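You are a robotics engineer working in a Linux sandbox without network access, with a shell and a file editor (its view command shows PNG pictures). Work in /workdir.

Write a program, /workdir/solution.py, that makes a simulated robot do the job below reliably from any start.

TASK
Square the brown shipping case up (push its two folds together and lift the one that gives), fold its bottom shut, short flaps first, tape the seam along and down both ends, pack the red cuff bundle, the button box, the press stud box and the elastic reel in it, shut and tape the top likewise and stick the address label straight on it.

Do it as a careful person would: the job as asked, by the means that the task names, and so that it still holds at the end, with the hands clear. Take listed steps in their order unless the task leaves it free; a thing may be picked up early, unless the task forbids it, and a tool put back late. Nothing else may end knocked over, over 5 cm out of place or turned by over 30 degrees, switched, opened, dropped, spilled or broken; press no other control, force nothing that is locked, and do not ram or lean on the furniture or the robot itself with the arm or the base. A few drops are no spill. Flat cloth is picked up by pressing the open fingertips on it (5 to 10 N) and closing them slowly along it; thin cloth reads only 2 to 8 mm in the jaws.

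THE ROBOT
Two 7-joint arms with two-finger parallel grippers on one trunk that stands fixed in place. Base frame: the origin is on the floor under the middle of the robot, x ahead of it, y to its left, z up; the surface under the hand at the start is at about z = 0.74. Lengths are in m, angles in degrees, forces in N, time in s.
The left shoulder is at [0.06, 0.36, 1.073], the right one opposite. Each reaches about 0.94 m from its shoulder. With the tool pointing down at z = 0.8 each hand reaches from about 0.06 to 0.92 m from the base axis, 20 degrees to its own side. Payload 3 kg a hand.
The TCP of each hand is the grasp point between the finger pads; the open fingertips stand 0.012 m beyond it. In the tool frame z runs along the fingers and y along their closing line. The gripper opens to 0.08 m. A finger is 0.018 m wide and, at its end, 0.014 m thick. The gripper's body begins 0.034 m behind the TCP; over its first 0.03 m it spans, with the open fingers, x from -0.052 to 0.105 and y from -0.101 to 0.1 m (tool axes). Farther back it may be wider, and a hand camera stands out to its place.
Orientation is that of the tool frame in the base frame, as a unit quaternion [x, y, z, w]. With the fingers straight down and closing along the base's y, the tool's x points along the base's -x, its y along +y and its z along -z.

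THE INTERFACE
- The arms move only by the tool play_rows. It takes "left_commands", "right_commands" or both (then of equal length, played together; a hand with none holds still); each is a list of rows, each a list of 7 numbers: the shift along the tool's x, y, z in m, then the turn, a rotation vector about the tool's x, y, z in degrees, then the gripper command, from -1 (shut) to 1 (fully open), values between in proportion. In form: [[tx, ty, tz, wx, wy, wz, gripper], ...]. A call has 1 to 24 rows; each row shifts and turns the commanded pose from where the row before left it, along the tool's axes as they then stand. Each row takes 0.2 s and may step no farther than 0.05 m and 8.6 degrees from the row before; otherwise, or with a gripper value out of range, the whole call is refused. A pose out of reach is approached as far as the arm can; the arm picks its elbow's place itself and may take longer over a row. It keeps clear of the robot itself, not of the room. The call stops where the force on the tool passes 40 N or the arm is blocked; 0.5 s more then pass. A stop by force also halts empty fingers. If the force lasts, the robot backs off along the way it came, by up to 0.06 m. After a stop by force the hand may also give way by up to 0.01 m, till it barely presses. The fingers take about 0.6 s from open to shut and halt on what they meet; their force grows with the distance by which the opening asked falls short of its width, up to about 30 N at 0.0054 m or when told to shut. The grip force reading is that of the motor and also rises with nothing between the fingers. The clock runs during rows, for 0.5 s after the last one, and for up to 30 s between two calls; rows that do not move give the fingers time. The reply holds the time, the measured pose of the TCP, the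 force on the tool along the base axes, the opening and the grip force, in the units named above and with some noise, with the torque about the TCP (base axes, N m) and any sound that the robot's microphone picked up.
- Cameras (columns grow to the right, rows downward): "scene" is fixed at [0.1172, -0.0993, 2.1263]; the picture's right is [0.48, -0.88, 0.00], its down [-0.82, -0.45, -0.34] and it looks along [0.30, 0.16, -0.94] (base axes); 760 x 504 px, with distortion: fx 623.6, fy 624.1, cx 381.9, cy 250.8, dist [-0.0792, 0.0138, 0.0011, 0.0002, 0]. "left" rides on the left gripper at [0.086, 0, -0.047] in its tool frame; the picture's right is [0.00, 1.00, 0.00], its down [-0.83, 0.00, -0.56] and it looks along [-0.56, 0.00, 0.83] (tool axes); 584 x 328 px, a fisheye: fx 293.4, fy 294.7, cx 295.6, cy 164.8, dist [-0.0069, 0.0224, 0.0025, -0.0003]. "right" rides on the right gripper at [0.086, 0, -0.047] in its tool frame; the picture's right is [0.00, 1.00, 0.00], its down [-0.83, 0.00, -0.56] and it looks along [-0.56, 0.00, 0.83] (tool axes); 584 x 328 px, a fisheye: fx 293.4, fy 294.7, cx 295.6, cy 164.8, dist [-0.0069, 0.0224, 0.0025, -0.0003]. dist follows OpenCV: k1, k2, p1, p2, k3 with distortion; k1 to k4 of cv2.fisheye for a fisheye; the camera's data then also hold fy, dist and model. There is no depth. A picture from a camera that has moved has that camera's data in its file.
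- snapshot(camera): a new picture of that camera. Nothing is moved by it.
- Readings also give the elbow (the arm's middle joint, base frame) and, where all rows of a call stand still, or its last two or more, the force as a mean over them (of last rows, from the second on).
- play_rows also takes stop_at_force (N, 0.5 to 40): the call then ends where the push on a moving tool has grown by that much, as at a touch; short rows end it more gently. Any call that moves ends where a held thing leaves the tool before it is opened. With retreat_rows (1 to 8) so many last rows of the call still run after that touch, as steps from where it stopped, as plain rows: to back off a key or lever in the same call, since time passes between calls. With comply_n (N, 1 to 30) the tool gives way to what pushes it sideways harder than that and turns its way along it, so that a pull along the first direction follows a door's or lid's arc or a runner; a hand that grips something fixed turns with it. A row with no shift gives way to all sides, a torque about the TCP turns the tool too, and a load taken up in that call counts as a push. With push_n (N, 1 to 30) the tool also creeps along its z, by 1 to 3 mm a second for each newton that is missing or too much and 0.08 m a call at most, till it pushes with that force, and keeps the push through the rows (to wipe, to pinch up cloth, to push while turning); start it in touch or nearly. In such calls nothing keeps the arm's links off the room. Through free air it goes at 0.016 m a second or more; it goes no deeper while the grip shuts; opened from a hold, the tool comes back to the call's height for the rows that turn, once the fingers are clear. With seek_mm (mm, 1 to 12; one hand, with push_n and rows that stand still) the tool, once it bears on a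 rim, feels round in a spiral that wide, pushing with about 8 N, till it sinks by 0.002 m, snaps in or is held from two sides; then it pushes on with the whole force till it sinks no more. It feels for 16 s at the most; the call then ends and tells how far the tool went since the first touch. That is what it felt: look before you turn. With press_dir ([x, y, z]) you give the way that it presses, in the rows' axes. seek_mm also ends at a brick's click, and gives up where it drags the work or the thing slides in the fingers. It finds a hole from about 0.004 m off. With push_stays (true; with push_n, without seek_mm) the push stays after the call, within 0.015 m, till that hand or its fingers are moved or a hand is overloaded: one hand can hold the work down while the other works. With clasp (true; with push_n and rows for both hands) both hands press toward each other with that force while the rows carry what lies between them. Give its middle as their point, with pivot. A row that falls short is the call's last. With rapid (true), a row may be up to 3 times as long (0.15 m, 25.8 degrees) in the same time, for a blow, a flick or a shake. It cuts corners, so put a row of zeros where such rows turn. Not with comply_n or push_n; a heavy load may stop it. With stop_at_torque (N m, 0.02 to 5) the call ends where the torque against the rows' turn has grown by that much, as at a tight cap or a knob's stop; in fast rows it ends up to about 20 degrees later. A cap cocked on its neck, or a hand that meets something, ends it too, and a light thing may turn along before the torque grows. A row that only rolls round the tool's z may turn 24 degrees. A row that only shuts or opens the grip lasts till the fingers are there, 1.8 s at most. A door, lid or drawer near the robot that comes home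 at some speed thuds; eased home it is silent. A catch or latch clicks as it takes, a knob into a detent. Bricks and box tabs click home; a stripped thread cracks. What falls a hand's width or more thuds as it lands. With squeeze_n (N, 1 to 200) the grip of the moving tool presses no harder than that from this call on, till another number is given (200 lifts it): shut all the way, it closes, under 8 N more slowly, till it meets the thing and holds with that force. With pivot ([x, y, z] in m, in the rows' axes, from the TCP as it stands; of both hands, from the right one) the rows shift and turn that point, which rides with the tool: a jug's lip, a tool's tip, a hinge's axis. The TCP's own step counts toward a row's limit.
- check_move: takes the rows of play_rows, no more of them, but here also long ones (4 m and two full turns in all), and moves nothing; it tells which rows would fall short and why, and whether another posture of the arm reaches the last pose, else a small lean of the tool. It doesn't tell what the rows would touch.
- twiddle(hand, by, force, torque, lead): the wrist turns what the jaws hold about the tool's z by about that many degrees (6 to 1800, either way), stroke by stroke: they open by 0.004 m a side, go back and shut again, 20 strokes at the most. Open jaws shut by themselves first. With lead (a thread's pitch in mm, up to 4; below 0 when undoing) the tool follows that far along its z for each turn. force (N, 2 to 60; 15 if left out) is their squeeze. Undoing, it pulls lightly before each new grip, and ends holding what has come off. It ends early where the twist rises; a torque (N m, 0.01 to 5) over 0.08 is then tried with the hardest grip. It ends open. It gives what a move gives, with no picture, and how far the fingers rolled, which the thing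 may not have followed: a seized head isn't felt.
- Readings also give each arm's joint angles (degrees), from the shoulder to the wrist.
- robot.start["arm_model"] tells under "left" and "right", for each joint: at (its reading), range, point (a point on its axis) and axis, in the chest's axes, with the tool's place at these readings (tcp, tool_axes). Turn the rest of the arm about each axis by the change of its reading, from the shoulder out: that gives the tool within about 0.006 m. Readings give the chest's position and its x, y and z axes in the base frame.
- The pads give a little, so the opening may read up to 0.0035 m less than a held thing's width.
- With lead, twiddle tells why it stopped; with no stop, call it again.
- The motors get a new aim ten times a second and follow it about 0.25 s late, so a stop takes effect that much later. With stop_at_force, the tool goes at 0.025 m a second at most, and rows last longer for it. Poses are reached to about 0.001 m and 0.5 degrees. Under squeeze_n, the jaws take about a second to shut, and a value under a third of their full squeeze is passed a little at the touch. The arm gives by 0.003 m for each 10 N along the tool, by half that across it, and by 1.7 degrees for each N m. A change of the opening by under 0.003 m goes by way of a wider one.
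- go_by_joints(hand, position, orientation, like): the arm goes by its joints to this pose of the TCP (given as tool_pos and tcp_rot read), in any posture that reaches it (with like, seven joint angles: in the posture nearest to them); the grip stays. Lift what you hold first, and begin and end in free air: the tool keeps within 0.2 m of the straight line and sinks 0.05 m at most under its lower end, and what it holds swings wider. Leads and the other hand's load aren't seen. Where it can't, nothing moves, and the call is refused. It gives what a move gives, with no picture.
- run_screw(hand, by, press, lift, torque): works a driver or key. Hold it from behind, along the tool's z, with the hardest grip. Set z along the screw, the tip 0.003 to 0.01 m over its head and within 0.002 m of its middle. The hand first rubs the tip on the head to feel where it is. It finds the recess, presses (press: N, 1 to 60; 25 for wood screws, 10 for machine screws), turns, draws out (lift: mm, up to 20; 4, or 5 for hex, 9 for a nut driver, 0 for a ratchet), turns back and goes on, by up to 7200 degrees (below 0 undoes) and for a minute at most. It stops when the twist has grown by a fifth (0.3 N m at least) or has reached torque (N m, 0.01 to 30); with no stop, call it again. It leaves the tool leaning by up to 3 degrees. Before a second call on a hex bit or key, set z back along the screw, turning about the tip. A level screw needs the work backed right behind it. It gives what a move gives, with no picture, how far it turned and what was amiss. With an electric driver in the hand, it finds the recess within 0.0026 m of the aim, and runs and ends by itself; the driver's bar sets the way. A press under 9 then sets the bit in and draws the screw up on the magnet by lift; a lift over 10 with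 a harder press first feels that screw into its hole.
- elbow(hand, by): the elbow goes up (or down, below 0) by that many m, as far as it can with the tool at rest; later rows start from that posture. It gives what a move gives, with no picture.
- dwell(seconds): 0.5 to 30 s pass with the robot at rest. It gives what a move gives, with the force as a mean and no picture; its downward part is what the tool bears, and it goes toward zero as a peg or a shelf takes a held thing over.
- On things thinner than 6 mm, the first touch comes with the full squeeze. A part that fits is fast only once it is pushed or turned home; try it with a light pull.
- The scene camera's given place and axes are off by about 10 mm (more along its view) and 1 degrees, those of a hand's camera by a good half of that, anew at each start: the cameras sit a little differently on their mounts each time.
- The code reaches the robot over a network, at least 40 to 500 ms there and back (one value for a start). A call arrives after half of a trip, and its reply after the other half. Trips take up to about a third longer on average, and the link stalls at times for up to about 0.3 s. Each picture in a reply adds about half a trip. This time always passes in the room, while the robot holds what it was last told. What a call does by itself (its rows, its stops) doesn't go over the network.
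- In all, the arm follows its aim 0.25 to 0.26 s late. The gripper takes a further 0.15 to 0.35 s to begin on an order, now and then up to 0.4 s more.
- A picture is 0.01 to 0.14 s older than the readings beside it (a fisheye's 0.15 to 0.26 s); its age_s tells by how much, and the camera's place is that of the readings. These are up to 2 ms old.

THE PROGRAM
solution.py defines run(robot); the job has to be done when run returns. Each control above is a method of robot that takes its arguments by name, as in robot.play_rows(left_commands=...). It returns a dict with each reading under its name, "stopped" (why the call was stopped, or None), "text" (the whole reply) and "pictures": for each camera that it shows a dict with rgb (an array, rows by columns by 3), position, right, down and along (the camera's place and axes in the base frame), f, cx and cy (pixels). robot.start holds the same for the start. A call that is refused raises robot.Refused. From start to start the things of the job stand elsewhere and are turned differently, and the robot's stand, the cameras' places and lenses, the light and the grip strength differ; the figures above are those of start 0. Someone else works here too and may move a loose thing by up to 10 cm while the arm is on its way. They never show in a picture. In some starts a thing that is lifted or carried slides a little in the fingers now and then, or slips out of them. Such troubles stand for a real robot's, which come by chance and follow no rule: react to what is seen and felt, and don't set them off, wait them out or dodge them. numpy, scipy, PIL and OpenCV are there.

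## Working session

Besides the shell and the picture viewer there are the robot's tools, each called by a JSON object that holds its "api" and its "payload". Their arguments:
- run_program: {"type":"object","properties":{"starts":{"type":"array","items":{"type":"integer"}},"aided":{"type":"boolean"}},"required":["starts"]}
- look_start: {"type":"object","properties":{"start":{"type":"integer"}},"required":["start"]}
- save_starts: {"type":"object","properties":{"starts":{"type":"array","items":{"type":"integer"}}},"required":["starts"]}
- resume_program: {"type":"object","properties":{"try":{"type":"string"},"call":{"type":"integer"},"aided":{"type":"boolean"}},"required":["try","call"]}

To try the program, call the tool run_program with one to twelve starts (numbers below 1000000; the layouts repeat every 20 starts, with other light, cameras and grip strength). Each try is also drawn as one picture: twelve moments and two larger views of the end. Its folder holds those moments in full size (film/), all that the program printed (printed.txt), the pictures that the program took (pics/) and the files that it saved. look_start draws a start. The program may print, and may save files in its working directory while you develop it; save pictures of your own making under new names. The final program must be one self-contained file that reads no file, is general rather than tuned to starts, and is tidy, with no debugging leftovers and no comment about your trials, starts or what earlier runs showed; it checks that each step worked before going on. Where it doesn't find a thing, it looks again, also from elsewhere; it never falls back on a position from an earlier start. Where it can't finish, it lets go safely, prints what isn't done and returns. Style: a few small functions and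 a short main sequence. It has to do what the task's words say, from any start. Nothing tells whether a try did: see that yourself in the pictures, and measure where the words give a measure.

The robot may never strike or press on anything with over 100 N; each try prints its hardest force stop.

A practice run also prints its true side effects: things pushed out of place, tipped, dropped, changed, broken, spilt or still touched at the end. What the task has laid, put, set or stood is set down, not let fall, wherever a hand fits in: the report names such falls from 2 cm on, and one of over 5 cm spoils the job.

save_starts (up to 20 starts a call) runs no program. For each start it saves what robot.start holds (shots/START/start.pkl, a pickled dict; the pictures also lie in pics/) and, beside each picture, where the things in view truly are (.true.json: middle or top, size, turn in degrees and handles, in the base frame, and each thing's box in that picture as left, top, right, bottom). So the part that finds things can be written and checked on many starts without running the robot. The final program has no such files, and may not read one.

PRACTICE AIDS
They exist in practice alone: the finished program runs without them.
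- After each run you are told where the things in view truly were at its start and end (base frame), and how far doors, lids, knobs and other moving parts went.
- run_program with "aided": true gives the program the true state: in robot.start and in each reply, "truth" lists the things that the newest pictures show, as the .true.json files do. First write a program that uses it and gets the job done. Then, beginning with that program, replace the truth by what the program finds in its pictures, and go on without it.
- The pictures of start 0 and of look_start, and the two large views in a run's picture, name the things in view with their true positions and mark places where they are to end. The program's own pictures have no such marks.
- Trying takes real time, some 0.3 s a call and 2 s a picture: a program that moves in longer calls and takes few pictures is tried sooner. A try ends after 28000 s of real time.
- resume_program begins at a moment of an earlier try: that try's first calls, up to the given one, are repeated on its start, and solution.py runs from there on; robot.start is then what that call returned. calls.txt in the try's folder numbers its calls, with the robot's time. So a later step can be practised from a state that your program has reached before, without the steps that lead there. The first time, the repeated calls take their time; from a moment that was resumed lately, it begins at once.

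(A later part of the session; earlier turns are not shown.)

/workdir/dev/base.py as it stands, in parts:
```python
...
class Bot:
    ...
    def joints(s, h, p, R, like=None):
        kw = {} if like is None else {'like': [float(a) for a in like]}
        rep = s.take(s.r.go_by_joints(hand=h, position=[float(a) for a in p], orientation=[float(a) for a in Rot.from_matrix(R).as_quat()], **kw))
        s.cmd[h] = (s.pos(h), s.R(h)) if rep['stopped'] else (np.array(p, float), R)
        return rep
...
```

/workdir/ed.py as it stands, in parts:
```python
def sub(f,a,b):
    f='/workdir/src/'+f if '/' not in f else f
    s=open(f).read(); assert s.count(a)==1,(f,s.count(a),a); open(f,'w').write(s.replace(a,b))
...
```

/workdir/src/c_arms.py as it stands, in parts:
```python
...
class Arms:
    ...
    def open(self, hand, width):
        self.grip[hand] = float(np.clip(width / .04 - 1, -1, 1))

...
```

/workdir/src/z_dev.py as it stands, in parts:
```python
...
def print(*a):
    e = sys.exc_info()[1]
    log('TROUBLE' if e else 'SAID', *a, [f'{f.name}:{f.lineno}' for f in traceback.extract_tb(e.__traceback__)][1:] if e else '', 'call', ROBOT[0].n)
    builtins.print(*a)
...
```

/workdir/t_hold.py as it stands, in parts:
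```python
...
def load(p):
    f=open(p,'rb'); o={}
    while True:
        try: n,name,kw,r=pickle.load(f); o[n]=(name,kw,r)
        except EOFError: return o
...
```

```bash
cd /workdir; sed -n 200,626p src/g_job.py
```

```text
    arms.move(inward, step=.005)
    bench.flaps[pair] = rest
    hold_flaps(arms, seconds)
    arms.move(back, step=.01)


def fold_shut(bench):
    """Short flaps first; the long ones are spread to let the hands in."""
    if bench.flaps[LONG] > -45:
        make_room_for_flaps(bench)
        spread(bench, LONG, -105, 1)
    fold(bench, SHORT)
    fold(bench, LONG)


def open_top(bench):
    make_room_for_flaps(bench)
    spread(bench, LONG, -118, 15)
    spread(bench, SHORT, -112, 2)
    bench.find_case()
    check(max(bench.flaps.values()) < -50, 'the flaps are in the way')


def turn_over(bench):
    """Rolls the case end over end between the hands."""
    arms = bench.arms

    def way(frame):
        return joined(flipping(frame, [0], .088, .03), flipping(frame, range(0, 181, 30), .18, 0), flipping(frame, [180], .09, .03))
    bench.settle(lambda frame: [joined(viewing(frame, LONG, INVERTED), way(frame))], range(-45, 46, 15), bench.outline())
    bench.find_case(LONG, way)
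    case = bench.case
    bench.clasp(flipping(case, [0], .2, .03), flipping(case, [0], .088, .018), flipping(case, [0], .088, -.0055))
    arms.move(joined(flipping(case, range(0, 181, 10), .18, -.0055), flipping(case, [180], .105, -.0055)), step=.015, swivel=5)
    arms.move(flipping(case, [180], .0905, -.0055), step=.003)
    bench.top, bench.flaps = UPRIGHT, {SHORT: 0, LONG: 0}
    arms.move(flipping(case, [180], .0905, .02), step=.005)
    arms.move(flipping(case, [180], .3, .06))
    bench.find_case()


# ---------------------------------------------------------------- taping

def gun_handle(bench):
    return bench.place[GUN] @ GUN_GRIP


def take_gun(bench, later):
    """Grips the gun's handle with the palm resting on it, and lifts it."""
    arms = bench.arms
    arms.park('left')
    arms.open('right', .052)
    arms.swing({'right': [gun_handle(bench), *later]})
    for height in (.2, .08):
        arms.go('right', lifted(gun_handle(bench), height))
        bench.confirm(GUN, 'right')
    grip = gun_handle(bench)
    bench.forget(GUN)
    check(not arms.go('right', lifted(grip, .012), step=.005, stop_at_force=8), 'the fingers came down on something')
    arms.go('right', lifted(grip, .004), step=.005)
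    check(abs(arms.shut('right') - .022) < .003, 'the fingers missed the handle of the tape gun')
    bench.gun_home = grip @ inv(GUN_GRIP) if bench.gun_home is None else bench.gun_home
    arms.jaws('right', .026)
    arms.go('right', grip, step=.002)
    arms.shut('right')
    arms.by('right', .03 * UP, step=.005)
    arms.go('right', lifted(grip, bench.top + .27), step=.03)
    check(arms.gap('right') > .015, 'the tape gun slipped from the fingers')


def put_gun_back(bench):
    arms, grip = bench.arms, bench.gun_home @ GUN_GRIP
    high = lifted(grip, bench.top + .27)
    arms.rise('left')
    check(arms.gap('right') > .015, 'the tape gun slipped from the fingers')
    arms.by('right', max(0, high[2, 3] - arms.aim['right'][2, 3]) * UP, step=.03)
    arms.go('right', high, lifted(grip, .04), step=.035, swivel=6)
    arms.go('right', lifted(grip, -.006), step=.004, stop_at_force=3)
    arms.jaws('right', .052)
    arms.by('right', .12 * UP)
    bench.place[GUN] = bench.gun_home
    bench.confirm(GUN, 'right')


def regain_gun(bench):
    """Looks how the gun lies after a fall, and rights it until that is much as before."""
    for _ in range(3):
        views = bench.look_over((0, 1, 2)) + bench.look_over((3, 4, 5))
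        gun, roll = locate_fallen_gun([view for view in views if view.hand == 'right'], near(bench.gun_home, .45))
        if apart(gun, bench.gun_home)[1] < 45:
            bench.place[GUN] = gun
            return
        right_gun(bench, gun, roll)


def right_gun(bench, gun, roll):
    arms = bench.arms

    def option(camera, yaw, back):
        goal, grip = bench.gun_home @ shift(-back, 0, 0) @ turn(UP, yaw), gun @ fallen_grip(roll, camera)
        ways = [grip], [goal @ T for T in righting(roll, camera)]
        return (goal, grip, camera), abs(yaw) / 10 + 50 * back, [{'right': way} for way in ways], put(goal @ shift(.04, 0, 0), GUN_PARTS[2])
    choices = itertools.product((0, 180), range(-30, 31, 15), (0, .05))
    choice = best([option(*c) for c in choices], bench.obstacles(case=True))[0]
    check(choice, 'I cannot reach the tape gun')
    goal, grip, camera = choice
    way = [goal @ T for T in righting(roll, camera)]
    arms.park('left')
    arms.open('right', .08 if roll % 180 else .05)
    arms.swing({'right': [grip]})
    arms.go('right', grip @ shift(0, 0, -.06))
    check(not arms.go('right', grip, step=.006, stop_at_force=8), 'the fingers came down on something')
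    check(arms.shut('right', 20) > .015, 'the fingers missed the tape gun')
    arms.go('right', raised('right', lifted(grip, .4)), step=.02)
    arms.swing({'right': [lifted(way[0], .17), *way]})
    arms.go('right', lifted(way[0], .03), step=.025)
    check(arms.go('right', lifted(way[0], -.06), step=.005, stop_at_force=2.5), 'the tape gun did not meet the table')
    arms.go('right', arms.aim['right'], *[goal @ T for T in righting(roll, camera, arms.aim['right'][2, 3] - TABLE)[1:]], step=.01, swivel=3)
    arms.jaws('right', .08)
    arms.go('right', arms.aim['right'] @ shift(0, 0, -.07), step=.005)


def tape(bench):
    """Fetches the gun, tapes the seam along and down both ends, and puts the gun back where it lay."""
    if bench.taped != bench.top:
        tape_seam(bench)
    elif not np.allclose(gun_handle(bench), bench.gun_home @ GUN_GRIP, atol=.015):
        take_gun(bench, [bench.gun_home @ GUN_GRIP])
        put_gun_back(bench)
    bench.gun_home = None


def tape_seam(bench):
    arms, top = bench.arms, bench.top

    def carry(frame):
        high = lifted(gun_handle(bench), top + .27)
        return [high, *[frame @ T @ gun_grip() for T in taping(top)], high]

    def moves(frame):
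        (ahead, rim), way = (frame @ T for T in holding(top)), carry(frame)
        return [{'right': way}, {'left': [ahead, ahead, rim, rim, rim], 'right': way[2:7]}]
    bench.settle(moves, range(-195, -89, 15), bench.outline(), GUN)
    bench.find_case()
    check(bench.flaps[LONG] > 25, 'the long flaps have sprung back')
    way = carry(bench.case)
    take_gun(bench, way)
    try:
        arms.go('right', *way[1:3], step=.03, swivel=5)
        run = Taping(bench)
        run.first_end()
        run.seam()
        bench.flaps = {SHORT: 90, LONG: 90}
        run.last_end()
        check(not run.torn, 'the tape tore')
        bench.taped = top
    finally:
        put_gun_back(bench)


class Taping:
    """The gun's run over the case, while the left hand holds that down. Tape is heard ripping off the roll wherever
    the roller presses it on. The roller would hook on the case's edges, so it passes them in the air."""

    def __init__(self, bench):
        self.arms, self.case, self.top, self.torn = bench.arms, bench.case, bench.top, False
        self.ahead, self.rim = (self.case @ T for T in holding(self.top))

    def grip(self, *place, twist=0):
        return self.case @ gun_on(self.top, *place) @ gun_grip(twist)

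    def roll(self, *places, twist=0, step=.005):
        """Takes the gun through these places; gives what was heard."""
        self.arms.heard = []
        self.arms.go('right', *[self.grip(*place, twist=twist) for place in places], step=step, swivel=2.5)
        return self.arms.heard

    def land(self, place, direction, force):
        """Presses the roller on; gives how far off the surface it then ought to be, and what was heard."""
        self.arms.heard = []
        went, felt = self.arms.press('right', self.grip(*place, .001), direction, force, .018)
        check(felt > 2, 'the roller did not meet the case')
        return .001 - went, self.arms.heard

    def hold(self, pose):
        self.arms.go('left', lifted(pose, .06 if pose is self.ahead else .015))
        check(self.arms.press('left', lifted(pose, -.003 * (pose is self.ahead)), -UP, 20, .012)[1] > 10, 'the case is not under my hand')

    def first_end(self):
        """The hand twists the handle in its jaws, which press the roller on like a spring."""
        self.arms.open('left', .08)
        self.arms.swing({'left': [self.ahead, self.rim]})
        self.hold(self.ahead)
        low, high = ((0, FIRST_LEAN, along, -.002) for along in (-TAIL, -.01))
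        twist = next((t for t in (0, 1.5, 3, 5, 8, 12) if 'rip' in self.roll(low, twist=t)), None)
        if twist is None:
            self.roll((*low[:3], .02))
            raise Trouble('the tape did not start')
        self.roll(low, twist=twist + 1)
        laid = 'rip' in self.roll(high, twist=twist + 4) or any('rip' in self.roll(low, high, twist=twist + more) for more in (2, 6))
        self.roll((*high[:3], .004 if laid else .02))
        check(laid, 'the tape did not go up the end')

    def change_hold(self):
        arms, aside = self.arms, shift(.03 * self.case[:3, 0] - .1 * self.case[:3, 1] + .05 * UP)
        arms.by('left', .03 * UP, step=.008)
        try:
            arms.go('left', aside @ self.ahead, lifted(self.rim, .06))
        except OutOfReach:
            arms.park('left')
            arms.swing({'left': [aside @ self.rim, self.rim]})
            arms.go('left', aside @ self.rim)
        self.hold(self.rim)

    def seam(self):
        self.roll(*[(slope, TOP_LEAN, 0, .007) for slope in (20, 55)], (90, TOP_LEAN, -.1, .006), step=.008)
        off, heard = self.land((90, TOP_LEAN, -.1), -UP, 8)
        heard = heard + self.roll((90, TOP_LEAN, -.04, off))
        self.change_hold()
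        heard = heard + self.roll((90, TOP_LEAN, .102, off))
        self.roll((90, TOP_LEAN, .104, off + .009))
        check(heard.count('rip') > 5, 'the tape did not run along the seam')
        self.torn = 'snap' in heard

    def last_end(self):
        """Rolls down the wall, then tips the gun and presses till its blade cuts the tape."""
        self.roll(*[(slope, np.interp(slope, [95, 180], [20, LAST_LEAN]), 0, .008) for slope in (95, 115, 135, 160, 180)],
                  (180, LAST_LEAN, .015, .007), step=.009)
        off, heard = self.land((180, LAST_LEAN, .015), -self.case[:3, 0], 5.5)
        self.torn |= 'snap' in heard
        for depth in np.arange(TAIL + .004, min(.067, self.top - .049), .006):
            heard = heard + self.roll((180, LAST_LEAN, depth, off))
            if 'snap' in heard:
                break
        self.roll((180, 50, depth, off + .001), step=.009)
        for k in range(4):
            if 'snap' in self.roll((180, CUT_LEAN + 1 - .8 * k, depth, off - .003 * k), step=.006):
                break
        self.roll((180, CUT_LEAN, TAIL, .025), step=.009)
        self.arms.go('right', self.case @ taping(self.top)[-1] @ gun_grip(), step=.03, swivel=5)
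        check(heard.count('rip') > 1, 'the tape did not go down the end')


# ---------------------------------------------------------------- packing and labelling

def choose_grip(bench, item):
    """The grip in the item's frame: on its middle, or a little aside or toward one end if a neighbour is too near."""
    width, _, along, _ = ITEMS[item]
    neighbours = bench.obstacles([other for other in ITEMS if other is not item])

    def option(yaw, ahead, aside):
        grip = turn(UP, yaw) @ shift(ahead, aside, 0) @ picking(item)
        pose = bench.place[item] @ grip
        cramp = max(0, .001 - room(neighbours, put(pose, fingers(width + .016))))
        return grip, 2000 * cramp + 200 * np.hypot(ahead, aside), [{'left': [pose, lifted(pose, .06)]}], NOTHING
    choices = itertools.product(range(0, 360, 30 if item is REEL else 180), (0, .022) if along else (0,), (0, .004, -.004))
    grip = best([option(*choice) for choice in choices], bench.obstacles((GUN, LABEL, LEAFLET), case=True))[0]
    check(grip is not None, f'I cannot reach the {item.name}')
    return grip


def pick(bench, item):
    """Takes the item up in the left hand; gives the pose where it was gripped."""
    arms, width, grip = bench.arms, ITEMS[item][0], choose_grip(bench, item)
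    arms.park('right')
    arms.open('left', width + .016)
    arms.swing({'left': [bench.place[item] @ grip]})
    arms.go('left', lifted(bench.place[item] @ grip, .08))
    hold = bench.confirm(item, 'left') @ grip
    arms.go('left', lifted(hold, .035), step=.02)
    bench.forget(item)
    if arms.go('left', hold, step=.006, stop_at_force=5):
        bench.forget(*ITEMS)
        arms.by('left', -.0015 * UP)
        arms.jaws('left', .08)  # draws a neighbour aside
        raise Trouble('the fingers came down on something')
    check(.03 < arms.jaws('left', 0) < width + .012, f'the fingers missed the {item.name}')
    arms.go('left', lifted(hold, .2), step=.025)
    return hold


def lower(arms, pose):
    """Brings the item in the left hand down till it touches; true if that is at the pose."""
    arms.go('left', lifted(pose, .09), step=.035)
    arms.go('left', lifted(pose, -.008), step=.005, stop_at_force=3)
    return arms.aim['left'][2, 3] < pose[2, 3] + .02


def release(arms):
    arms.jaws('left', arms.gap('left') + .007)
    arms.by('left', .17 * UP, step=.025)


def pack(bench, item):
    """Sets an item on the floor of the case; one that does not get down there goes back to the tray."""
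    arms, drop = bench.arms, bench.case @ stowing(item)
    if item in bench.place and (abs(put(inv(bench.case), bench.place[item][:3, 3])[:2]) < (HALF[SHORT], HALF[LONG])).all():
        bench.done_with(item)
    if item not in bench.sought:
        return
    hold = pick(bench, item)
    try:
        arms.swing({'left': [lifted(drop, .17), drop]})
        check(arms.gap('left') > .03, f'the {item.name} slipped from the fingers')
        bench.done_with(item)
        check(lower(arms, drop), f'the {item.name} did not go in')
        bench.packed[item] = drop
    except Trouble:
        if arms.gap('left') > .03:
            bench.sought = list(dict.fromkeys([*bench.sought, item]))
            arms.swing({'left': [hold]})
            lower(arms, hold)
            release(arms)
        raise
    release(arms)


def label(bench):
    """The right hand lays the label on one top flap; the left presses it on while the right lets go."""
    arms = bench.arms

    def target(frame):
        return frame @ shift(0, .037, UPRIGHT)

    def moves(frame):
        over, touch, down, *dabs = (target(frame) @ T for T in laying() + dabbing(0))
        return [{'right': [over, touch, down]}, {'left': dabs}, {'right': [down], 'left': dabs[:1]}]
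    if LABEL in bench.sought:
        bench.settle(moves, range(15, 136, 15), bench.outline(), LABEL)
        bench.find_case()
        arms.park('left')
        lay_label(arms, lifted(target(bench.case), .02), .03)  # with an empty hand, to be sure of its reach
        peel_label(bench)
    if arms.grip['right'] == -1:
        lay_label(arms, target(bench.case), .006)
    press_label(arms, target(bench.case))
    inspect_label(bench, target(bench.case))


def peel_label(bench):
    arms = bench.arms
    arms.open('right', .038)
    arms.swing({'right': [bench.place[LABEL] @ T for T in peeling()]})
    arms.go('right', bench.place[LABEL] @ peeling()[0], step=.03)
    feeder = bench.confirm(LABEL, 'right')
    _, before, under, bent, off, high = (feeder @ T for T in peeling())
    arms.go('right', before, step=.02)
    arms.go('right', under, step=.008)
    arms.go('right', bent, step=.003, still=2)
    arms.shut('right')
    arms.go('right', off, step=.003)
    arms.go('right', high, step=.015)
    check(refit(arms.look('right'), LABEL, feeder)[1] < LABEL.least, 'the address label stayed on its feeder')
    bench.done_with(LABEL)


def lay_label(arms, place, step):
    over, *lay = (place @ T for T in laying())
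    arms.swing({'right': [over, *lay]})
    arms.go('right', over, step=.025)
    arms.go('right', *lay, step=step, swivel=500 * min(step, .015))


def press_label(arms, place):
    arms.open('left', .03)
    arms.swing({'left': [place @ T for T in dabbing(0)]})
    for over, touch in zip(dabbing(.045), dabbing(.001)):
        arms.go('left', place @ over, step=.03)
        check(arms.press('left', place @ touch, -UP, 9, .012)[1] > 4, 'the case is not under my hand')
        if arms.aim['right'][2, 3] < place[2, 3] + .05:
            arms.jaws('right', .008)
            arms.by('right', -.04 * place[:3, 0], step=.003)
            arms.park('right')
        arms.go('left', place @ over, step=.012)


def inspect_label(bench, place):
    bench.arms.swing(viewing(shift(bench.case[:3, 3]), LONG, UPRIGHT))
    x, tint = fit(bench.arms.look(*HANDS), white, lambda x: [put(lifted(spot(*x), UPRIGHT - LABEL.height), LABEL.solids[0])],
                  planar(place), (.004, .004, 4))
    check(tint > .1 and apart(spot(*x), place)[1] < 8, 'the address label does not lie straight on the case')


# ---------------------------------------------------------------- the job

STEPS = [('open the case and stand it up', raise_case), ('square the case', square_case),
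         ('fold the bottom shut', fold_shut), ('tape the bottom', tape), ('turn the case over', turn_over), ('open the top', open_top),
         *[('pack the ' + item.name, pack, item) for item in ITEMS],
         ('fold the top shut', fold_shut), ('tape the top', tape), ('stick the address label on', label)]


def recover(bench):
    """Frees the hands and looks afresh at the case."""
    bench.let_go()
    if FLAT in bench.sought:
        bench.forget(FLAT)
    else:
        bench.find_case()
    if bench.gun_home is not None and GUN not in bench.place:
        regain_gun(bench)
    bench.arms.park(*HANDS)


def attempt(bench, name, step, *arguments):
    """Tries a step up to five times, elsewhere on the table if an arm fell short; true if it worked."""
    bench.shunned = []
    for again in range(5):
        try:
            if again:
                recover(bench)
            bench.survey()
            step(bench, *arguments)
            return True
        except Exception as trouble:
            print(f'Trying to {name}: {trouble}')
            if isinstance(trouble, OutOfReach) and FLAT not in bench.sought:
                bench.shunned.append(bench.case)
    return False


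def run(robot):
    bench = Bench(Arms(robot))
    left = list(itertools.dropwhile(lambda step: attempt(bench, *step), STEPS))
    with contextlib.suppress(Trouble, robot.Refused):
        bench.let_go()
        bench.arms.park(*HANDS)
    print('Not done: ' + ', '.join(name for name, *_ in left) if left else 'The case is packed, taped and labelled.')
```

```bash
cd /workdir; for s in 5 8 16; do echo == $s; grep -v "refit\|best of\|  fit" runs/058_start$s/log.txt | cut -c1-200 | tail -20; done; ./show 058_start7 75 140 200
```

```text
== 5
FLIP
setup Trouble('flipped')
  TRUE None
  SEEN [ 0.563  -0.4393  0.765 ] -6 180.0
  TRUE None
  SEEN [ 0.5381 -0.4049  0.769 ] -7 0.0
  AFTER ([0.537, -0.403, 0.769], -6.0, 0, [[0.442, -0.41, 0.769]]) home [ 0.5368 -0.4025 -6.375 ] call 103
DROP 75 call 118
  TRUE None
  SEEN [ 0.7483 -0.3098  0.769 ] 179 0.0
TROUBLE trouble I cannot reach the tape gun ['regain_gun:1474', 'right_gun:1486', 'check:26'] call 152
== 8
FLIP
setup Trouble('flipped')
  TRUE None
  SEEN [ 0.6087 -0.3863  0.765 ] -14 180.0
  TRUE None
  SEEN [ 0.6031 -0.3487  0.769 ] -15 0.0
  AFTER ([0.604, -0.348, 0.769], -14.0, 0, [[0.509, -0.343, 0.769]]) home [  0.6251  -0.3544 -13.75  ] call 103
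DROP 75 call 118
  TRUE None
  SEEN [ 0.8458 -0.4097  0.769 ] 136 0.0
TROUBLE trouble I cannot reach the tape gun ['regain_gun:1474', 'right_gun:1486', 'check:26'] call 152
== 16
FLIP
setup Trouble('flipped')
  TRUE None
  SEEN [ 0.5319 -0.3375  0.765 ] -4 180.0
  TRUE None
  SEEN [ 0.5269 -0.3049  0.769 ] -6 0.0
  AFTER ([0.527, -0.304, 0.769], -5.0, 0, [[0.433, -0.313, 0.769]]) home [ 0.5568 -0.3059 -4.875 ] call 103
DROP 75 call 118
  TRUE None
  SEEN [ 0.6109 -0.3682  0.7832] 17 90.0
  REFUSED 159 go_by_joints it found no way there; nothing moved right [ 0.59 -0.31  1.11] [  55.    4.  -34.  115.  -47.   85. -143.] [-84.3, 23.7, 98.7, 96.7, -23.3, 80.8, -181.4]
  REFUSED 160 go_by_joints it found no way there; nothing moved right [ 0.45 -0.52  1.14] [-19. -25.  -3. 134.  -1.  71. -21.] [-84.3, 23.7, 98.7, 96.7, -23.3, 80.8, -181.4]
  TRUE None
  SEEN [ 0.5485 -0.3242  0.769 ] 0 0.0
  AFTER ([0.549, -0.323, 0.769], 1.0, 0, [[0.456, -0.342, 0.769]]) home [ 0.5568 -0.3059 -4.875 ] call 198
75 168s right_gun:1501 r [ .45 -.606 .84 ] F[ .1 -.2 . ] T.04 g.0799 m33
76 170s rise:561 r [ .452 -.607 1.108] F[ .9 -.5 .1] T.06 g.0799 m44
77 172s by_joints:568 l [.452 .22 1.194] F[-.1 .4 -.6] T.04 g.08 m57
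78 177s by_joints:568 r [ .452 -.22 1.194] F[-.2 1.2 -.4] T.04 g.0799 m57
79 178s look_over:989 l [.452 .22 1.194] F[ . .2 -.3] T.04 g.08 m57 r [ .452 -.22 1.194] F[ .1 .2 -.3] T.05 g.0799 m57
80 179s look_over:990 l [.452 .22 1.194] F[-.4 -.9 .4] T.03 g.08 m57 r [ .452 -.22 1.194] F[ .7 -.5 -.2] T.03 g.0799 m57
81 snap left ['look_over:990'] case [.504, -.179, .742] -78.0 0;
82 snap right ['look_over:990'] case [.504, -.179, .742] -78.0 0;
83 183s look_over:989 l [.549 .323 1.2 ] F[-.1 -1. .7] T.05 g.08 m61 r [ .55 -.322 1.201] F[-.2 .3 -.3] T.05 g.0799 m61
84 184s look_over:990 l [.55 .323 1.2 ] F[ 1. -.3 .3] T.04 g.08 m61 r [ .55 -.322 1.201] F[-.2 .2 .9] T.01 g.0799 m61
85 snap left ['look_over:990'] case [.504, -.179, .742] -78.0 0; baw=178
86 snap right ['look_over:990'] case [.504, -.179, .742] -78.0 0; baw=178
87 188s look_over:989 l [.674 .207 1.19 ] F[1. . .1] T.02 g.08 m59 r [ .675 -.207 1.187] F[-.2 .7 .3] T.01 g.0799 m59
88 189s look_over:990 l [.674 .208 1.19 ] F[-.5 .6 .5] T.02 g.08 m59 r [ .675 -.207 1.187] F[ 1.2 . -.1] T.06 g.0799 m59
89 snap left ['look_over:990'] case [.504, -.179, .742] -78.0 0;
90 snap right ['look_over:990'] case [.504, -.179, .742] -78.0 0;
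91 192s by_joints:568 r [ .583 -.263 1.177] F[-.3 -.7 .5] T.06 g.0799 m51
92 194s by_joints:568 l [.583 .263 1.177] F[. .2 .2] T.05 g.08 m52
93 194s look_over:989 l [.583 .263 1.177] F[ .1 .2 -.8] T.06 g.08 m52 r [ .583 -.263 1.177] F[.1 .2 .9] T.02 g.0799 m51
94 196s look_over:990 l [.583 .263 1.177] F[ . -.1 .2] T.02 g.08 m52 r [ .583 -.263 1.177] F[ . -.5 -.4] T.03 g.0799 m51
95 snap left ['look_over:990'] case [.504, -.179, .742] -78.0 0; baw=178
96 snap right ['look_over:990'] case [.504, -.179, .742] -78.0 0; baw=178
97 199s look_over:989 l [.511 .448 1.182] F[-1.4 -.3 .4] T.05 g.08 m59 r [ .507 -.449 1.185] F[ . -.8 .5] T.09 g.0799 m58
98 200s look_over:990 l [.511 .448 1.182] F[.5 .1 .1] T.02 g.08 m59 r [ .508 -.448 1.185] F[. .3 . ] T.02 g.0799 m58
99 snap left ['look_over:990'] 
100 snap right ['look_over:990'] 
101 203s look_over:989 l [.538 .178 1.208] F[ .8 -1.1 1. ] T.04 g.08 m67 r [ .54 -.179 1.21 ] F[-.3 .1 -.2] T.02 g.0799 m66
102 204s look_over:990 l [.539 .178 1.208] F[ .8 -.5 -.3] T.06 g.08 m67 r [ .54 -.18 1.21] F[. 1.1 1.1] T.02 g.0799 m66
103 snap left ['look_over:990'] case [.504, -.179, .742] -78.0 0;
104 snap right ['look_over:990'] case [.504, -.179, .742] -78.0 0;
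105 210s by_joints:568 l [.45 .52 1.14] F[-.1 . . ] T.02 g.08 m40
106 212s by_joints:568 r [ .45 -.52 1.14] F[ .4 -.1 .1] T.02 g.0799 m40
107 snap scene [] case [.504, -.179, .742] -78.0 0; baw=178
108 214s by_joints:568 r [ .544 -.587 1.111] F[ . -.9 -.9] T.05 g.0799 m52
109 216s take_gun:1436 r [ .548 -.584 .957] F[-1. .3 -.1] T.07 g.058 m41
110 217s confirm:1033 r [ .548 -.584 .956] F[ .9 .1 -.3] T.01 g.0521 m41
111 snap right ['confirm:1033'] case [.504, -.179, .742] -78.0 0; rw=2
112 219s take_gun:1436 r [ .547 -.584 .834] F[ .5 .5 -.1] T.03 g.0521 m40
113 220s confirm:1033 r [ .547 -.584 .834] F[-.7 1.2 . ] T.01 g.0521 m40
114 snap right ['confirm:1033'] case [.504, -.179, .742] -78.0 0; rw=2
115 224s take_gun:1440 r [ .547 -.584 .768] F[-.3 -.8 .8] T.05 g.0521 m42
116 225s take_gun:1441 r [ .546 -.582 .759] F[ .4 -.3 -.1] T.06 g.0521 m43
117 228s jaws:525 r [ .546 -.582 .76 ] F[.1 .1 .5] T.12 g.022 m43
118 230s jaws:525 r [ .546 -.582 .76 ] F[-.8 .2 .3] T.02 g.0259 m43
119 231s take_gun:1445 r [ .546 -.582 .756] F[-.1 .8 1.4] T.05 g.0259 m43
120 234s jaws:525 r [ .546 -.583 .756] F[1.5 .2 4.1] T.23 g.0219 m43
121 236s take_gun:1447 r [ .545 -.584 .785] F[-.7 -.1 -4.6] T.27 g.0219 m41
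122 238s take_gun:1448 r [ .546 -.584 1.026] F[-.4 1.2 -.7] T.04 g.0002 m45
123 239s rise:561 r [ .546 -.585 1.025] F[ .3 -.4 .2] T.06 g.0002 m45 stopped in row 1 (right hand): the held thing left the tool; the commanded pose is now the measured one
```

```bash
cd /workdir; cat src/z_dev.py; cat mk
```

```text
# ---------------------------------------------------------------- development only
import builtins, pickle, sys, time, traceback, base64
np.set_printoptions(precision=4, suppress=True, linewidth=170)
TRUTH = {}
def log(*a):
    for name in ('log.txt', 'trace.txt'):
        with open(name, 'a') as f: builtins.print(*a, file=f)
class Spy:
    def __init__(s, robot, n=0):
        s.r, s.start, s.Refused, s.n = robot, robot.start, robot.Refused, n; s.keep(robot.start)
    def keep(s, rep):
        s.last = rep if 't' in rep else s.last
        for t in rep.get('truth') or []: TRUTH[t['name']] = t
        return rep
    def __getattr__(s, name):
        def call(**kw):
            s.n += 1
            try: rep = s.keep(getattr(s.r, name)(**kw))
            except s.Refused as e:
                log('  REFUSED', s.n, name, e, kw.get('hand'), np.round(kw.get('position', 0), 2), np.round(kw.get('like', 0)), s.last.get(kw.get('hand', 'left') + '_joint angles')); raise
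            f = sys._getframe(1); where = []
            while f and f.f_code.co_name != 'run':
                if f.f_code.co_name not in ('move', 'go', 'by', 'look', '<listcomp>', '<dictcomp>', 'spy_find', 'spy_confirm', 'attempt', 'spy_attempt', 'spy_look', 'spy_roll'): where.append(f'{f.f_code.co_name}:{f.f_lineno}')
                f = f.f_back
            if name != 'snapshot':
                with open('joints.pkl', 'ab') as o: pickle.dump((s.n, name, kw, {k: v for k, v in rep.items() if k not in ('pictures', 'truth')}), o)
            extra = [l[:150] for l in rep['text'].split('\n') if (':' not in l[:22] and 'allow a turn' not in l) or l.startswith('heard')]
            with open('trace.txt', 'a') as o:
                if name == 'snapshot':
                    builtins.print(s.n, 'snap', kw['camera'], where[:1], state(rep.get('truth')), file=o)
                else:
                    hs = [h for h in HANDS if h + '_commands' in kw or kw.get('hand') == h or name == 'dwell']
                    builtins.print(s.n, f"{rep['t']:.0f}s", '<'.join(where[:2]), *[f"{h[0]} {np.round(rep[h + '_tool_pos'], 3)} F{np.array(rep[h + '_force'])} T{np.linalg.norm(rep[h + '_ft_torque']):.2f} g{rep[h + '_finger_gap']} m{np.min([np.array(rep[h + '_joint angles']) - np.degrees(LIMITS[:, 0]), np.degrees(LIMITS[:, 1]) - rep[h + '_joint angles']]):.0f}" for h in hs], *extra, file=o)
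            if PEEK and name != 'snapshot':
                T = {}
                for c in PEEK: s.n += 1; T.update({t['name']: t for t in s.r.snapshot(camera=c).get('truth') or []})
                with open('trace.txt', 'a') as o: builtins.print('      peek', state(T.values()), [t['centre'] for n, t in T.items() if n.endswith('back wall')], file=o)
            return rep
        return call
def state(truth):
    s = ''
    for t in truth or []:
        n = t['name']
        if n == 'brown shipping case' or n == 'address label' and t['tilt'] + abs(t['centre'][2] - .815) > .002: s += f" {n[-5:]} {t['centre']} {t['yaw']} {t['tilt']};"
        elif 'now' in t and (abs(t['now']) > 1.5 and 'wall' not in n or 'wall' in n and 'w=' not in s): s += ' ' + ''.join(w[0] if w not in ('back', 'bottom') else w[:2] for w in n.split()[3:]) + f"={t['now']:g}"
    return s
SEEN = []
def spy_look(self, *hands, look=Arms.look):
    TRUTH.clear(); views = look(self, *hands); SEEN[:] = views; return views
Arms.look = spy_look
def true_case():
    W = {n.split()[3]: t for n, t in TRUTH.items() if n.endswith('wall')}; c = TRUTH.get('brown shipping case')
    if c: W['front'] = c
    for a, b in (('front', 'back'), ('left', 'right')):
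        if a in W and b in W: return (np.array(W[a]['centre']) + W[b]['centre']) / 2, c['yaw'] if c else None
    return None, None
def spy_find(self, pair=None, ways=None, find=Bench.find_case):
    before = (self.case, self.top, self.skew, dict(self.flaps))
    try: find(self, pair, ways)
    finally:
        P, yaw = true_case(); err = '' if P is None else f"err {put(inv(self.case), P)[:2] * -1000} " + ('' if yaw is None else f'{(yaw_of(self.case) - yaw + 90) % 180 - 90:.1f}')
        log('  case', planar(self.case), f'skew {self.skew:.0f} flaps {self.flaps[SHORT]:.0f} {self.flaps[LONG]:.0f} moved {apart(before[0], self.case)[0] * 1000:.0f}', err, '|', state(TRUTH.values()).split(';')[-1])
        with open('cases.pkl', 'ab') as f: pickle.dump((before, [(v.hand, v.gap, v.pose, cv2.imencode('.png', v.rgb)[1], v.focal, v.centre, v.lens) for v in SEEN], self.arms.tables, dict(TRUTH)), f)
Bench.find_case = spy_find
def spy_refit(views, thing, frame, refit=refit):
    new, tint = refit(views, thing, frame)
    if len(views) < 3: log(f'  refit {thing.name} tint {tint:.2f}', planar(inv(frame) @ new))
    return new, tint
refit = spy_refit
def spy_best(options, obstacles, best=best):
    t = time.process_time(); w, s = best(options, obstacles); log(f'  best of {len(options)}:', planar(w) if isinstance(w, np.ndarray) else [planar(u) if isinstance(u, np.ndarray) else u for u in w or []], f'{s:.0f} cpu {time.process_time() - t:.0f}'); return w, s
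best = spy_best
def dump(bench, k, n):
    a = bench.arms; S = dict(k=k, n=n, place={t.name: T for t, T in bench.place.items()}, sought=[t.name for t in bench.sought],
        bench={key: v for key, v in vars(bench).items() if key not in ('arms', 'place', 'sought', 'packed')}, packed={t.name: T for t, T in bench.packed.items()}, arms={key: v for key, v in vars(a).items() if key not in ('robot', 'now')})
    with open('states.pkl', 'ab') as f: pickle.dump(S, f)
def restore(bench, S):
    N = {t.name: t for t in bench.sought}; bench.place = {N[n]: T for n, T in S['place'].items()}; bench.sought = [N[n] for n in S['sought']]
    bench.packed = {N[n]: T for n, T in S.get('packed', {}).items()}
    vars(bench).update(S['bench']); vars(bench.arms).update(S['arms'])
def inspect(bench):
    a = bench.arms; a.park('left')
    for side in (0, 180):
        T = bench.case @ turn(UP, side) @ shift(.135, 0, bench.top + .17) @ leaning(0)
        try: a.swing({'right': [T]}); a.go('right', T); log('  end view', a.robot.n + 2); a.look('right')
        except Trouble as e: log('  no end view', e)
    a.rise('right')
def spy_roll(self, *places, roll=Taping.roll, **kw):
    h = roll(self, *places, **kw); log('    roll', np.round(places[-1], 3), kw.get('twist', ''), h, 'call', self.arms.robot.n); return h
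Taping.roll = spy_roll
def spy_fit(views, tint, solids, x, steps, slack=.03, f=fit):
    x, t = f(views, tint, solids, x, steps, slack)
    if sys._getframe(1).f_code.co_name != 'refit': log('    fit', sys._getframe(1).f_code.co_name, np.round(x, 3), f'{t:.2f}')
    return x, t
fit = spy_fit
def print(*a):
    e = sys.exc_info()[1]
    log('TROUBLE' if e else 'SAID', *a, [f'{f.name}:{f.lineno}' for f in traceback.extract_tb(e.__traceback__)][1:] if e else '', 'call', ROBOT[0].n)
    builtins.print(*a)
ROBOT = []
def spy_edges(*a, f=fit_edges):
    x, w = f(*a); log('    edges', np.round(x[3:]), f'{w:.2f}'); return x, w
fit_edges = spy_edges
RESUME, LAST, PEEK, ENDS, ALL = None, 99, [], 1, STEPS
def spy_attempt(bench, name, *a, f=attempt):
    k, robot = [s[0] for s in ALL].index(name), ROBOT[0]
    if RESUME and name == STEPS[0][0]: restore(bench, pickle.loads(base64.b64decode(RESUME)))
    dump(bench, k, robot.n); log(f"#{k} {name} (call {robot.n}, t {robot.last['t']:.0f})")
    try:
        ok = f(bench, name, *a)
        if ok and a[0] is tape and ENDS: inspect(bench)
    except Exception: log(traceback.format_exc()); return False
    if ok and name == STEPS[-1][0]: dump(bench, k + 1, robot.n)
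    return ok
attempt = spy_attempt
def run(robot, real=run):
    global STEPS
    S = pickle.loads(base64.b64decode(RESUME)) if RESUME else dict(k=0, n=0)
    robot = Spy(robot, S['n']); ROBOT[:] = [robot]; STEPS = ALL[S['k']:LAST]
    real(robot)
    log('end', robot.n, robot.last['t'], 'grip', robot.last['left_grip_force'], robot.last['right_grip_force'])
    robot.snapshot(camera='scene')
#!/usr/bin/env python3
"""./mk [final] | ./mk [last=N] [from=RUN:step] [add=file]"""
import sys,glob,pickle,base64,ast
o=dict(a.split('=',1) if '=' in a else (a,1) for a in sys.argv[1:])
s=''.join(open(f).read() for f in sorted(glob.glob('/workdir/src/*.py')) if 'final' not in o or 'z_dev' not in f)
if 'last' in o: s+=f"LAST = {o['last']}\n"
if 'from' in o:
    r,k=o['from'].split(':'); f=open(f'/workdir/runs/{r}/states.pkl','rb')
    while True:
        S=pickle.load(f)
        if S['k']==int(k): break
    s+=f"RESUME = {base64.b64encode(pickle.dumps(S))!r}\n"; print('resume',r,'call',S['n'])
if 'peek' in o: s+=f"PEEK = {o['peek'].split(',')}\n"
if 'add' in o: s+=open(o['add']).read()
ast.parse(s); open('/workdir/solution.py','w').write(s); print(len(s.split('\n')),'lines')
```

```bash
cd /workdir; cat > /tmp/g.py <<'E'
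import pickle,sys
for r in sys.argv[1:]:
    f=open(f'runs/{r}/joints.pkl','rb'); print(r)
    while True:
        try: n,name,kw,rep=pickle.load(f)
        except EOFError: break
        if rep['right_grip_force']>3 and n<125: print(n,{k:v for k,v in kw.items() if 'comm' not in k and k not in('position','like','orientation')},rep['right_grip_force'],rep['right_finger_gap'],rep['right_tool_pos'], [l for l in rep['text'].split('\n') if l.startswith('heard')])
E
python /tmp/g.py 058_start7 058_start5; ./show 058_start5 104 122 200; cat runs/058_start7/printed.txt; ls runs/058_start7
```

```text
058_start7
20 {'squeeze_n': 20} 16.6 0.0221 [0.4781, -0.6011, 0.7696] []
21 {} 21.5 0.0221 [0.4767, -0.6009, 1.1679] []
23 {'hand': 'right'} 21.4 0.0221 [0.4499, -0.5199, 1.14] []
24 {'hand': 'right'} 18.9 0.0217 [0.6974, -0.5553, 1.1845] []
25 {} 21.5 0.0222 [0.6956, -0.5547, 1.0436] []
26 {'stop_at_force': 2.5} 21.3 0.0222 [0.6968, -0.5553, 1.0229] []
27 {} 21.5 0.0222 [0.5039, -0.5958, 0.9263] []
28 {} 21.4 0.0222 [0.4309, -0.6109, 0.7712] []
65 {'squeeze_n': 20} 16.6 0.0222 [0.435, -0.6074, 0.765] []
66 {} 21.8 0.0222 [0.4345, -0.6046, 1.1659] []
68 {'hand': 'right'} 21.7 0.0222 [0.45, -0.5202, 1.1402] []
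69 {'hand': 'right'} 22.2 0.0217 [0.6971, -0.5552, 1.1844] []
70 {} 21.9 0.022 [0.6962, -0.5563, 1.046] []
71 {'stop_at_force': 2.5} 21.9 0.022 [0.6978, -0.5564, 1.0199] []
72 {} 22.2 0.022 [0.5186, -0.5918, 0.9224] []
73 {} 22.1 0.022 [0.4534, -0.6057, 0.7709] []
117 {'squeeze_n': 200} 41.5 0.022 [0.5464, -0.5824, 0.7595] []
120 {'squeeze_n': 200} 41.5 0.0219 [0.546, -0.5827, 0.7556] []
121 {} 42.5 0.0219 [0.5454, -0.5838, 0.7852] []
122 {} 32.4 0.0002 [0.5461, -0.5835, 1.0256] []
123 {} 32.6 0.0002 [0.5461, -0.5849, 1.0251] []
058_start5
20 {'squeeze_n': 20} 17.0 0.022 [0.4008, -0.4052, 0.7691] []
21 {} 22.0 0.022 [0.4013, -0.4064, 1.1688] []
22 {'hand': 'right'} 22.0 0.022 [0.6234, -0.4297, 1.1844] []
23 {} 21.6 0.022 [0.6247, -0.4299, 1.0428] []
24 {'stop_at_force': 2.5} 21.9 0.022 [0.6234, -0.4311, 1.0057] []
25 {} 22.0 0.022 [0.4624, -0.4109, 0.8718] []
26 {} 21.1 0.022 [0.4297, -0.4069, 0.7707] []
63 {'squeeze_n': 20} 16.7 0.022 [0.4302, -0.4071, 0.7642] []
64 {} 22.4 0.0217 [0.4312, -0.4067, 1.1631] []
65 {'hand': 'right'} 22.4 0.022 [0.6241, -0.4296, 1.1845] []
66 {} 22.2 0.022 [0.6208, -0.4297, 1.046] []
67 {'stop_at_force': 2.5} 22.2 0.022 [0.6238, -0.4316, 1.0157] []
68 {} 22.5 0.022 [0.4584, -0.4128, 0.9157] []
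69 {} 22.6 0.022 [0.3957, -0.403, 0.772] []
113 {'squeeze_n': 200} 41.9 0.0219 [0.4892, -0.4133, 0.7588] []
116 {'squeeze_n': 200} 42.3 0.0219 [0.4895, -0.4138, 0.7554] []
117 {} 41.6 0.0219 [0.4887, -0.4144, 0.7854] []
118 {} 41.7 0.0219 [0.4892, -0.4121, 1.0265] []
119 {} 41.6 0.0219 [0.4893, -0.4111, 1.1093] []
120 {'hand': 'right'} 41.8 0.0219 [0.4948, -0.4117, 1.1097] []
121 {} 42.5 0.0219 [0.4939, -0.4095, 0.8426] []
104 192s by_joints:568 r [ .487 -.416 1.11 ] F[-.1 .7 . ] T.01 g.0797 m33
105 194s take_gun:1436 r [ .485 -.418 .953] F[-.4 .4 .5] T.05 g.058 m20
106 195s confirm:1033 r [ .486 -.418 .953] F[-.5 .7 -.5] T.04 g.0512 m20
107 snap right ['confirm:1033'] case [.459, -.061, .742] -95.0 0; rw=2
108 196s take_gun:1436 r [ .488 -.416 .83 ] F[-.9 .4 .1] T.02 g.0512 m20
109 197s confirm:1033 r [ .488 -.415 .83 ] F[-.5 -.5 -.2] T.02 g.0512 m20
110 snap right ['confirm:1033'] case [.459, -.061, .742] -95.0 0; rw=2
111 201s take_gun:1440 r [ .49 -.414 .767] F[-.1 -.5 -.3] T.01 g.0512 m23
112 202s take_gun:1441 r [ .489 -.413 .759] F[-.7 -.4 . ] T.03 g.0512 m23
113 204s jaws:525 r [ .489 -.413 .759] F[-.6 -1.1 1.7] T.21 g.0219 m23
114 207s jaws:525 r [ .489 -.413 .758] F[-.3 .4 -.6] T.04 g.0261 m23
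115 208s take_gun:1445 r [ .489 -.414 .755] F[-1.5 1.3 4. ] T.11 g.0265 m23
116 210s jaws:525 r [ .49 -.414 .755] F[-.4 -.1 3.2] T.31 g.0219 m23
117 212s take_gun:1447 r [ .489 -.414 .785] F[ .3 . -4.6] T.31 g.0219 m21
118 214s take_gun:1448 r [ .489 -.412 1.026] F[-.6 .3 -5.6] T.35 g.0219 m25
119 215s rise:561 r [ .489 -.411 1.109] F[ 1.3 .1 -5.1] T.34 g.0219 m33
120 218s by_joints:568 r [ .495 -.412 1.11 ] F[-.3 .1 -3.5] T.29 g.0219 m58
121 220s r [ .494 -.41 .843] F[ .4 -.4 -3.3] T.29 g.0219 m60
122 222s jaws:525 r [ .494 -.409 .842] F[ . .5 -1.5] T.02 g.08 m60
Traceback (most recent call last):
  File "solution.py", line 1947, in run
    take_gun(b, [])
    ~~~~~~~~^^^^^^^
  File "solution.py", line 1449, in take_gun
    check(arms.gap('right') > .015, 'the tape gun slipped from the fingers')
    ~~~~~^^^^^^^^^^^^^^^^^^^^^^^^^^^^^^^^^^^^^^^^^^^^^^^^^^^^^^^^^^^^^^^^^^^
  File "solution.py", line 26, in check
    raise Trouble(what)
<run_path>.Trouble: the tape gun slipped from the fingers

During handling of the above exception, another exception occurred:

Traceback (most recent call last):
  File "solution.py", line 1956, in run
    except Exception as e: log('setup', repr(e)); b.let_go(); b.forget(GUN)
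                                                  ~~~~~~~~^^
  File "solution.py", line 1182, in let_go
    arms.rise(*HANDS)
    ~~~~~~~~~^^^^^^^^
  File "solution.py", line 561, in rise
    self.move({hand: [raised(hand, self.aim[hand], pull)] for hand in low})
    ~~~~~~~~~^^^^^^^^^^^^^^^^^^^^^^^^^^^^^^^^^^^^^^^^^^^^^^^^^^^^^^^^^^^^^^
  File "solution.py", line 514, in move
    raise Trouble(stopped) if stopped else OutOfReach('a pose was out of reach')
<run_path>.Trouble: stopped in row 1 (right hand): the held thing left the tool; the commanded pose is now the measured one
calls.txt
fallen.pkl
film
film.png
joints.pkl
log.txt
pics
printed.txt
solution.py
trace.txt
```

```bash
cd /workdir; python - <<'E'
from ed import *
sub('g_job.py','Tries a step up to five times','Tries a step up to six times')
sub('g_job.py','for again in range(5):','for again in range(6):')
E
cat mock; ./mk; time ./mock 2>&1 | tail -30 | cut -c1-200
```

```text
#!/bin/bash
# ./mock [layout list]  (python expression)
cd /workdir; L=${1:-range(20)}
(python t_mock.py "list($L)[0::2]" > /tmp/a.txt 2>&1 &  python t_mock.py "list($L)[1::2]" > /tmp/b.txt 2>&1; wait); sort -n /tmp/a.txt /tmp/b.txt
1933 lines
0 | rais (0.47,-0.01,-86)9 (0.47,-0.01,-86)16 (0.55,-0.03,-105)13 (0.55,-0.03,-105)16 | fold (0.59,0.00,60)11 | tape (0.61,0.06,-180)8 | turn (0.55,-0.08,0)10 | open (0.55,-0.04,-30)8 | tape (0.61,0.0
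1 | rais (0.49,-0.02,-90)9 (0.49,-0.02,-90)16 (0.59,-0.06,-105)13 (0.59,-0.06,-105)16 | fold (0.56,-0.00,60)11 | tape (0.62,0.06,-180)7 | turn (0.52,-0.08,15)10 | open (0.55,-0.08,56)5 | tape (0.62,0.
2 | rais (0.43,0.09,-90)7 (0.43,0.09,-90)16 (0.55,0.13,-105)9 (0.55,0.04,-105)11 | fold (0.59,0.00,60)11 | tape (0.61,0.06,-180)8 | turn (0.55,0.00,-15)11 | open (0.50,0.04,26)5 | tape (0.61,0.04,-180
3 | rais (0.51,-0.03,-90)8 (0.51,-0.03,-90)16 (0.63,-0.05,-90)14 (0.63,-0.05,-90)16 | fold (0.60,-0.04,-45)11 | tape (0.62,0.04,-180)7 | turn (0.56,0.00,15)11 | open (0.52,-0.04,-15)10 | tape (0.60,0.
4 | rais (0.56,-0.03,-106)10 (0.54,-0.03,-105)10 (0.55,-0.10,-105)6 | fold (0.59,-0.06,-45)10 | tape (0.64,-0.06,165)1 <ease0r:6 h0/body:6 h1/body:6> NEAR r body -1 roll:1556 | turn (0.55,-0.10,-30)10
5 | rais (0.44,-0.06,-94)-2 <h0/ gun:5 h0/ gun:6> (0.44,-0.06,-94)3 (0.54,-0.04,-90)6 (0.58,-0.09,-90)3 | squa CASE sweep tray 19 | fold (0.51,-0.06,-15)10 | tape (0.59,-0.02,169)-23 <load/flet:0 ease
6 | rais (0.44,0.08,-90)9 (0.44,0.08,-90)16 (0.54,0.04,-90)14 (0.54,0.04,-90)16 | fold (0.55,-0.01,60)11 | tape (0.61,0.07,-180)8 | turn (0.63,0.07,-15)11 | open (0.55,0.03,-60)8 | tape (0.61,0.05,-18
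7 | rais (0.50,-0.23,-105)6 (0.50,-0.23,-105)16 (0.62,-0.18,-105)4 (0.63,-0.23,-105)5 | squa CASE roll abel 9 CASE roll flet 11 CASE sweep tray 23 | fold (0.60,-0.17,-30)10 | tape (0.67,-0.17,173)-23 
8 | rais (0.54,0.14,-64)9 (0.54,0.14,-64)16 (0.54,0.14,-64)16 (0.53,0.07,-90)11 | fold (0.57,-0.01,-60)10 | tape (0.61,0.07,-180)8 | turn (0.61,0.07,15)12 | open (0.57,0.07,30)11 | tape (0.61,0.07,-18
9 | rais (0.59,0.19,-105)9 (0.59,0.19,-105)16 (0.59,0.17,-105)14 (0.51,0.10,-105)11 | fold (0.59,0.06,45)10 | tape (0.61,0.08,-180)10 | turn (0.59,0.10,-15)11 | open (0.51,0.06,22)8 | tape (0.63,0.06,
10 | rais (0.41,-0.03,-67)10 (0.41,-0.03,-67)16 (0.54,-0.04,-113)9 (0.58,-0.05,-105)8 | fold (0.54,-0.09,-30)7 | tape (0.59,0.04,176)-7 <load/flet:4 load/tray:5 h0/body:7> CASE alls tray 9 CASE alls f
11 | rais (0.54,-0.08,-111)6 (0.54,-0.08,-111)12 (0.62,-0.08,-105)14 (0.63,-0.08,-105)12 | fold (0.59,-0.12,-45)10 | tape (0.65,-0.06,165)2 | turn (0.65,-0.06,-15)16 | open (0.51,-0.08,-15)8 | tape (0
12 | rais (0.52,0.09,-75)7 (0.52,0.09,-75)16 (0.52,0.09,-75)16 (0.52,0.06,-90)11 | fold (0.56,0.06,30)10 | tape (0.60,0.06,-180)8 | turn (0.60,0.06,0)16 | open (0.60,0.10,45)11 | tape (0.60,0.10,-180)
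13 | rais (0.57,-0.02,-105)1 <> (0.57,-0.02,-105)10 (0.57,-0.04,-105)14 (0.61,-0.06,-105)12 | fold (0.61,-0.02,45)11 | tape (0.61,0.06,-180)7 | turn (0.61,-0.10,-15)8 | open (0.61,-0.06,-45)7 | tape (
14 | rais (0.48,0.10,-57)6 (0.48,0.10,-57)13 (0.50,0.08,-75)14 (0.51,0.05,-90)11 | fold (0.59,0.01,60)10 | tape (0.61,0.07,-180)8 | turn (0.63,0.09,-15)11 | open (0.55,0.05,-60)7 | tape (0.63,0.05,-18
15 | rais (0.52,0.04,-101)16 (0.54,0.04,-101)14 (0.54,0.04,-101)16 | fold (0.56,0.06,30)11 | tape (0.60,0.06,-180)8 | turn (0.60,0.06,0)15 | open (0.52,0.06,15)11 | tape (0.60,0.06,-180)9 | labe (0.60
16 | rais (0.52,0.17,-93)9 (0.54,0.11,-93)14 (0.52,0.09,-90)12 | fold (0.56,0.01,-60)10 | tape (0.60,0.09,-180)8 | turn (0.56,0.05,0)11 | open (0.56,0.05,45)8 | tape (0.60,0.05,-180)9 | labe (0.56,0.0
17 | rais (0.39,0.06,-88)-0 <h0/ gun:6 h0/tray:7> (0.39,0.06,-88)6 (0.51,0.06,-88)7 (0.56,-0.00,-90)5 NEAR l tray 1 work:1251 | squa CASE roll abel 14 CASE sweep tray 22 CASE sweep abel 24 | fold (0.5
18 | rais (0.51,-0.11,-90)9 (0.51,-0.11,-90)16 (0.59,-0.11,-105)7 (0.60,-0.16,-105)6 | fold (0.60,-0.12,-45)10 | tape (0.68,-0.06,165)5 | turn (0.60,-0.24,-15)10 | open (0.52,-0.10,-15)4 | pack ERRAND
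19 | rais (0.66,-0.02,-90)10 (0.66,-0.02,-90)16 (0.66,-0.02,-90)16 (0.62,-0.02,-90)12 | fold (0.62,-0.02,45)11 | tape (0.62,0.06,-180)8 | turn (0.62,0.02,30)11 | open (0.62,-0.02,45)11 | tape (0.62,0.
real	5m22.460s
user	10m16.399s
sys	0m0.564s
```

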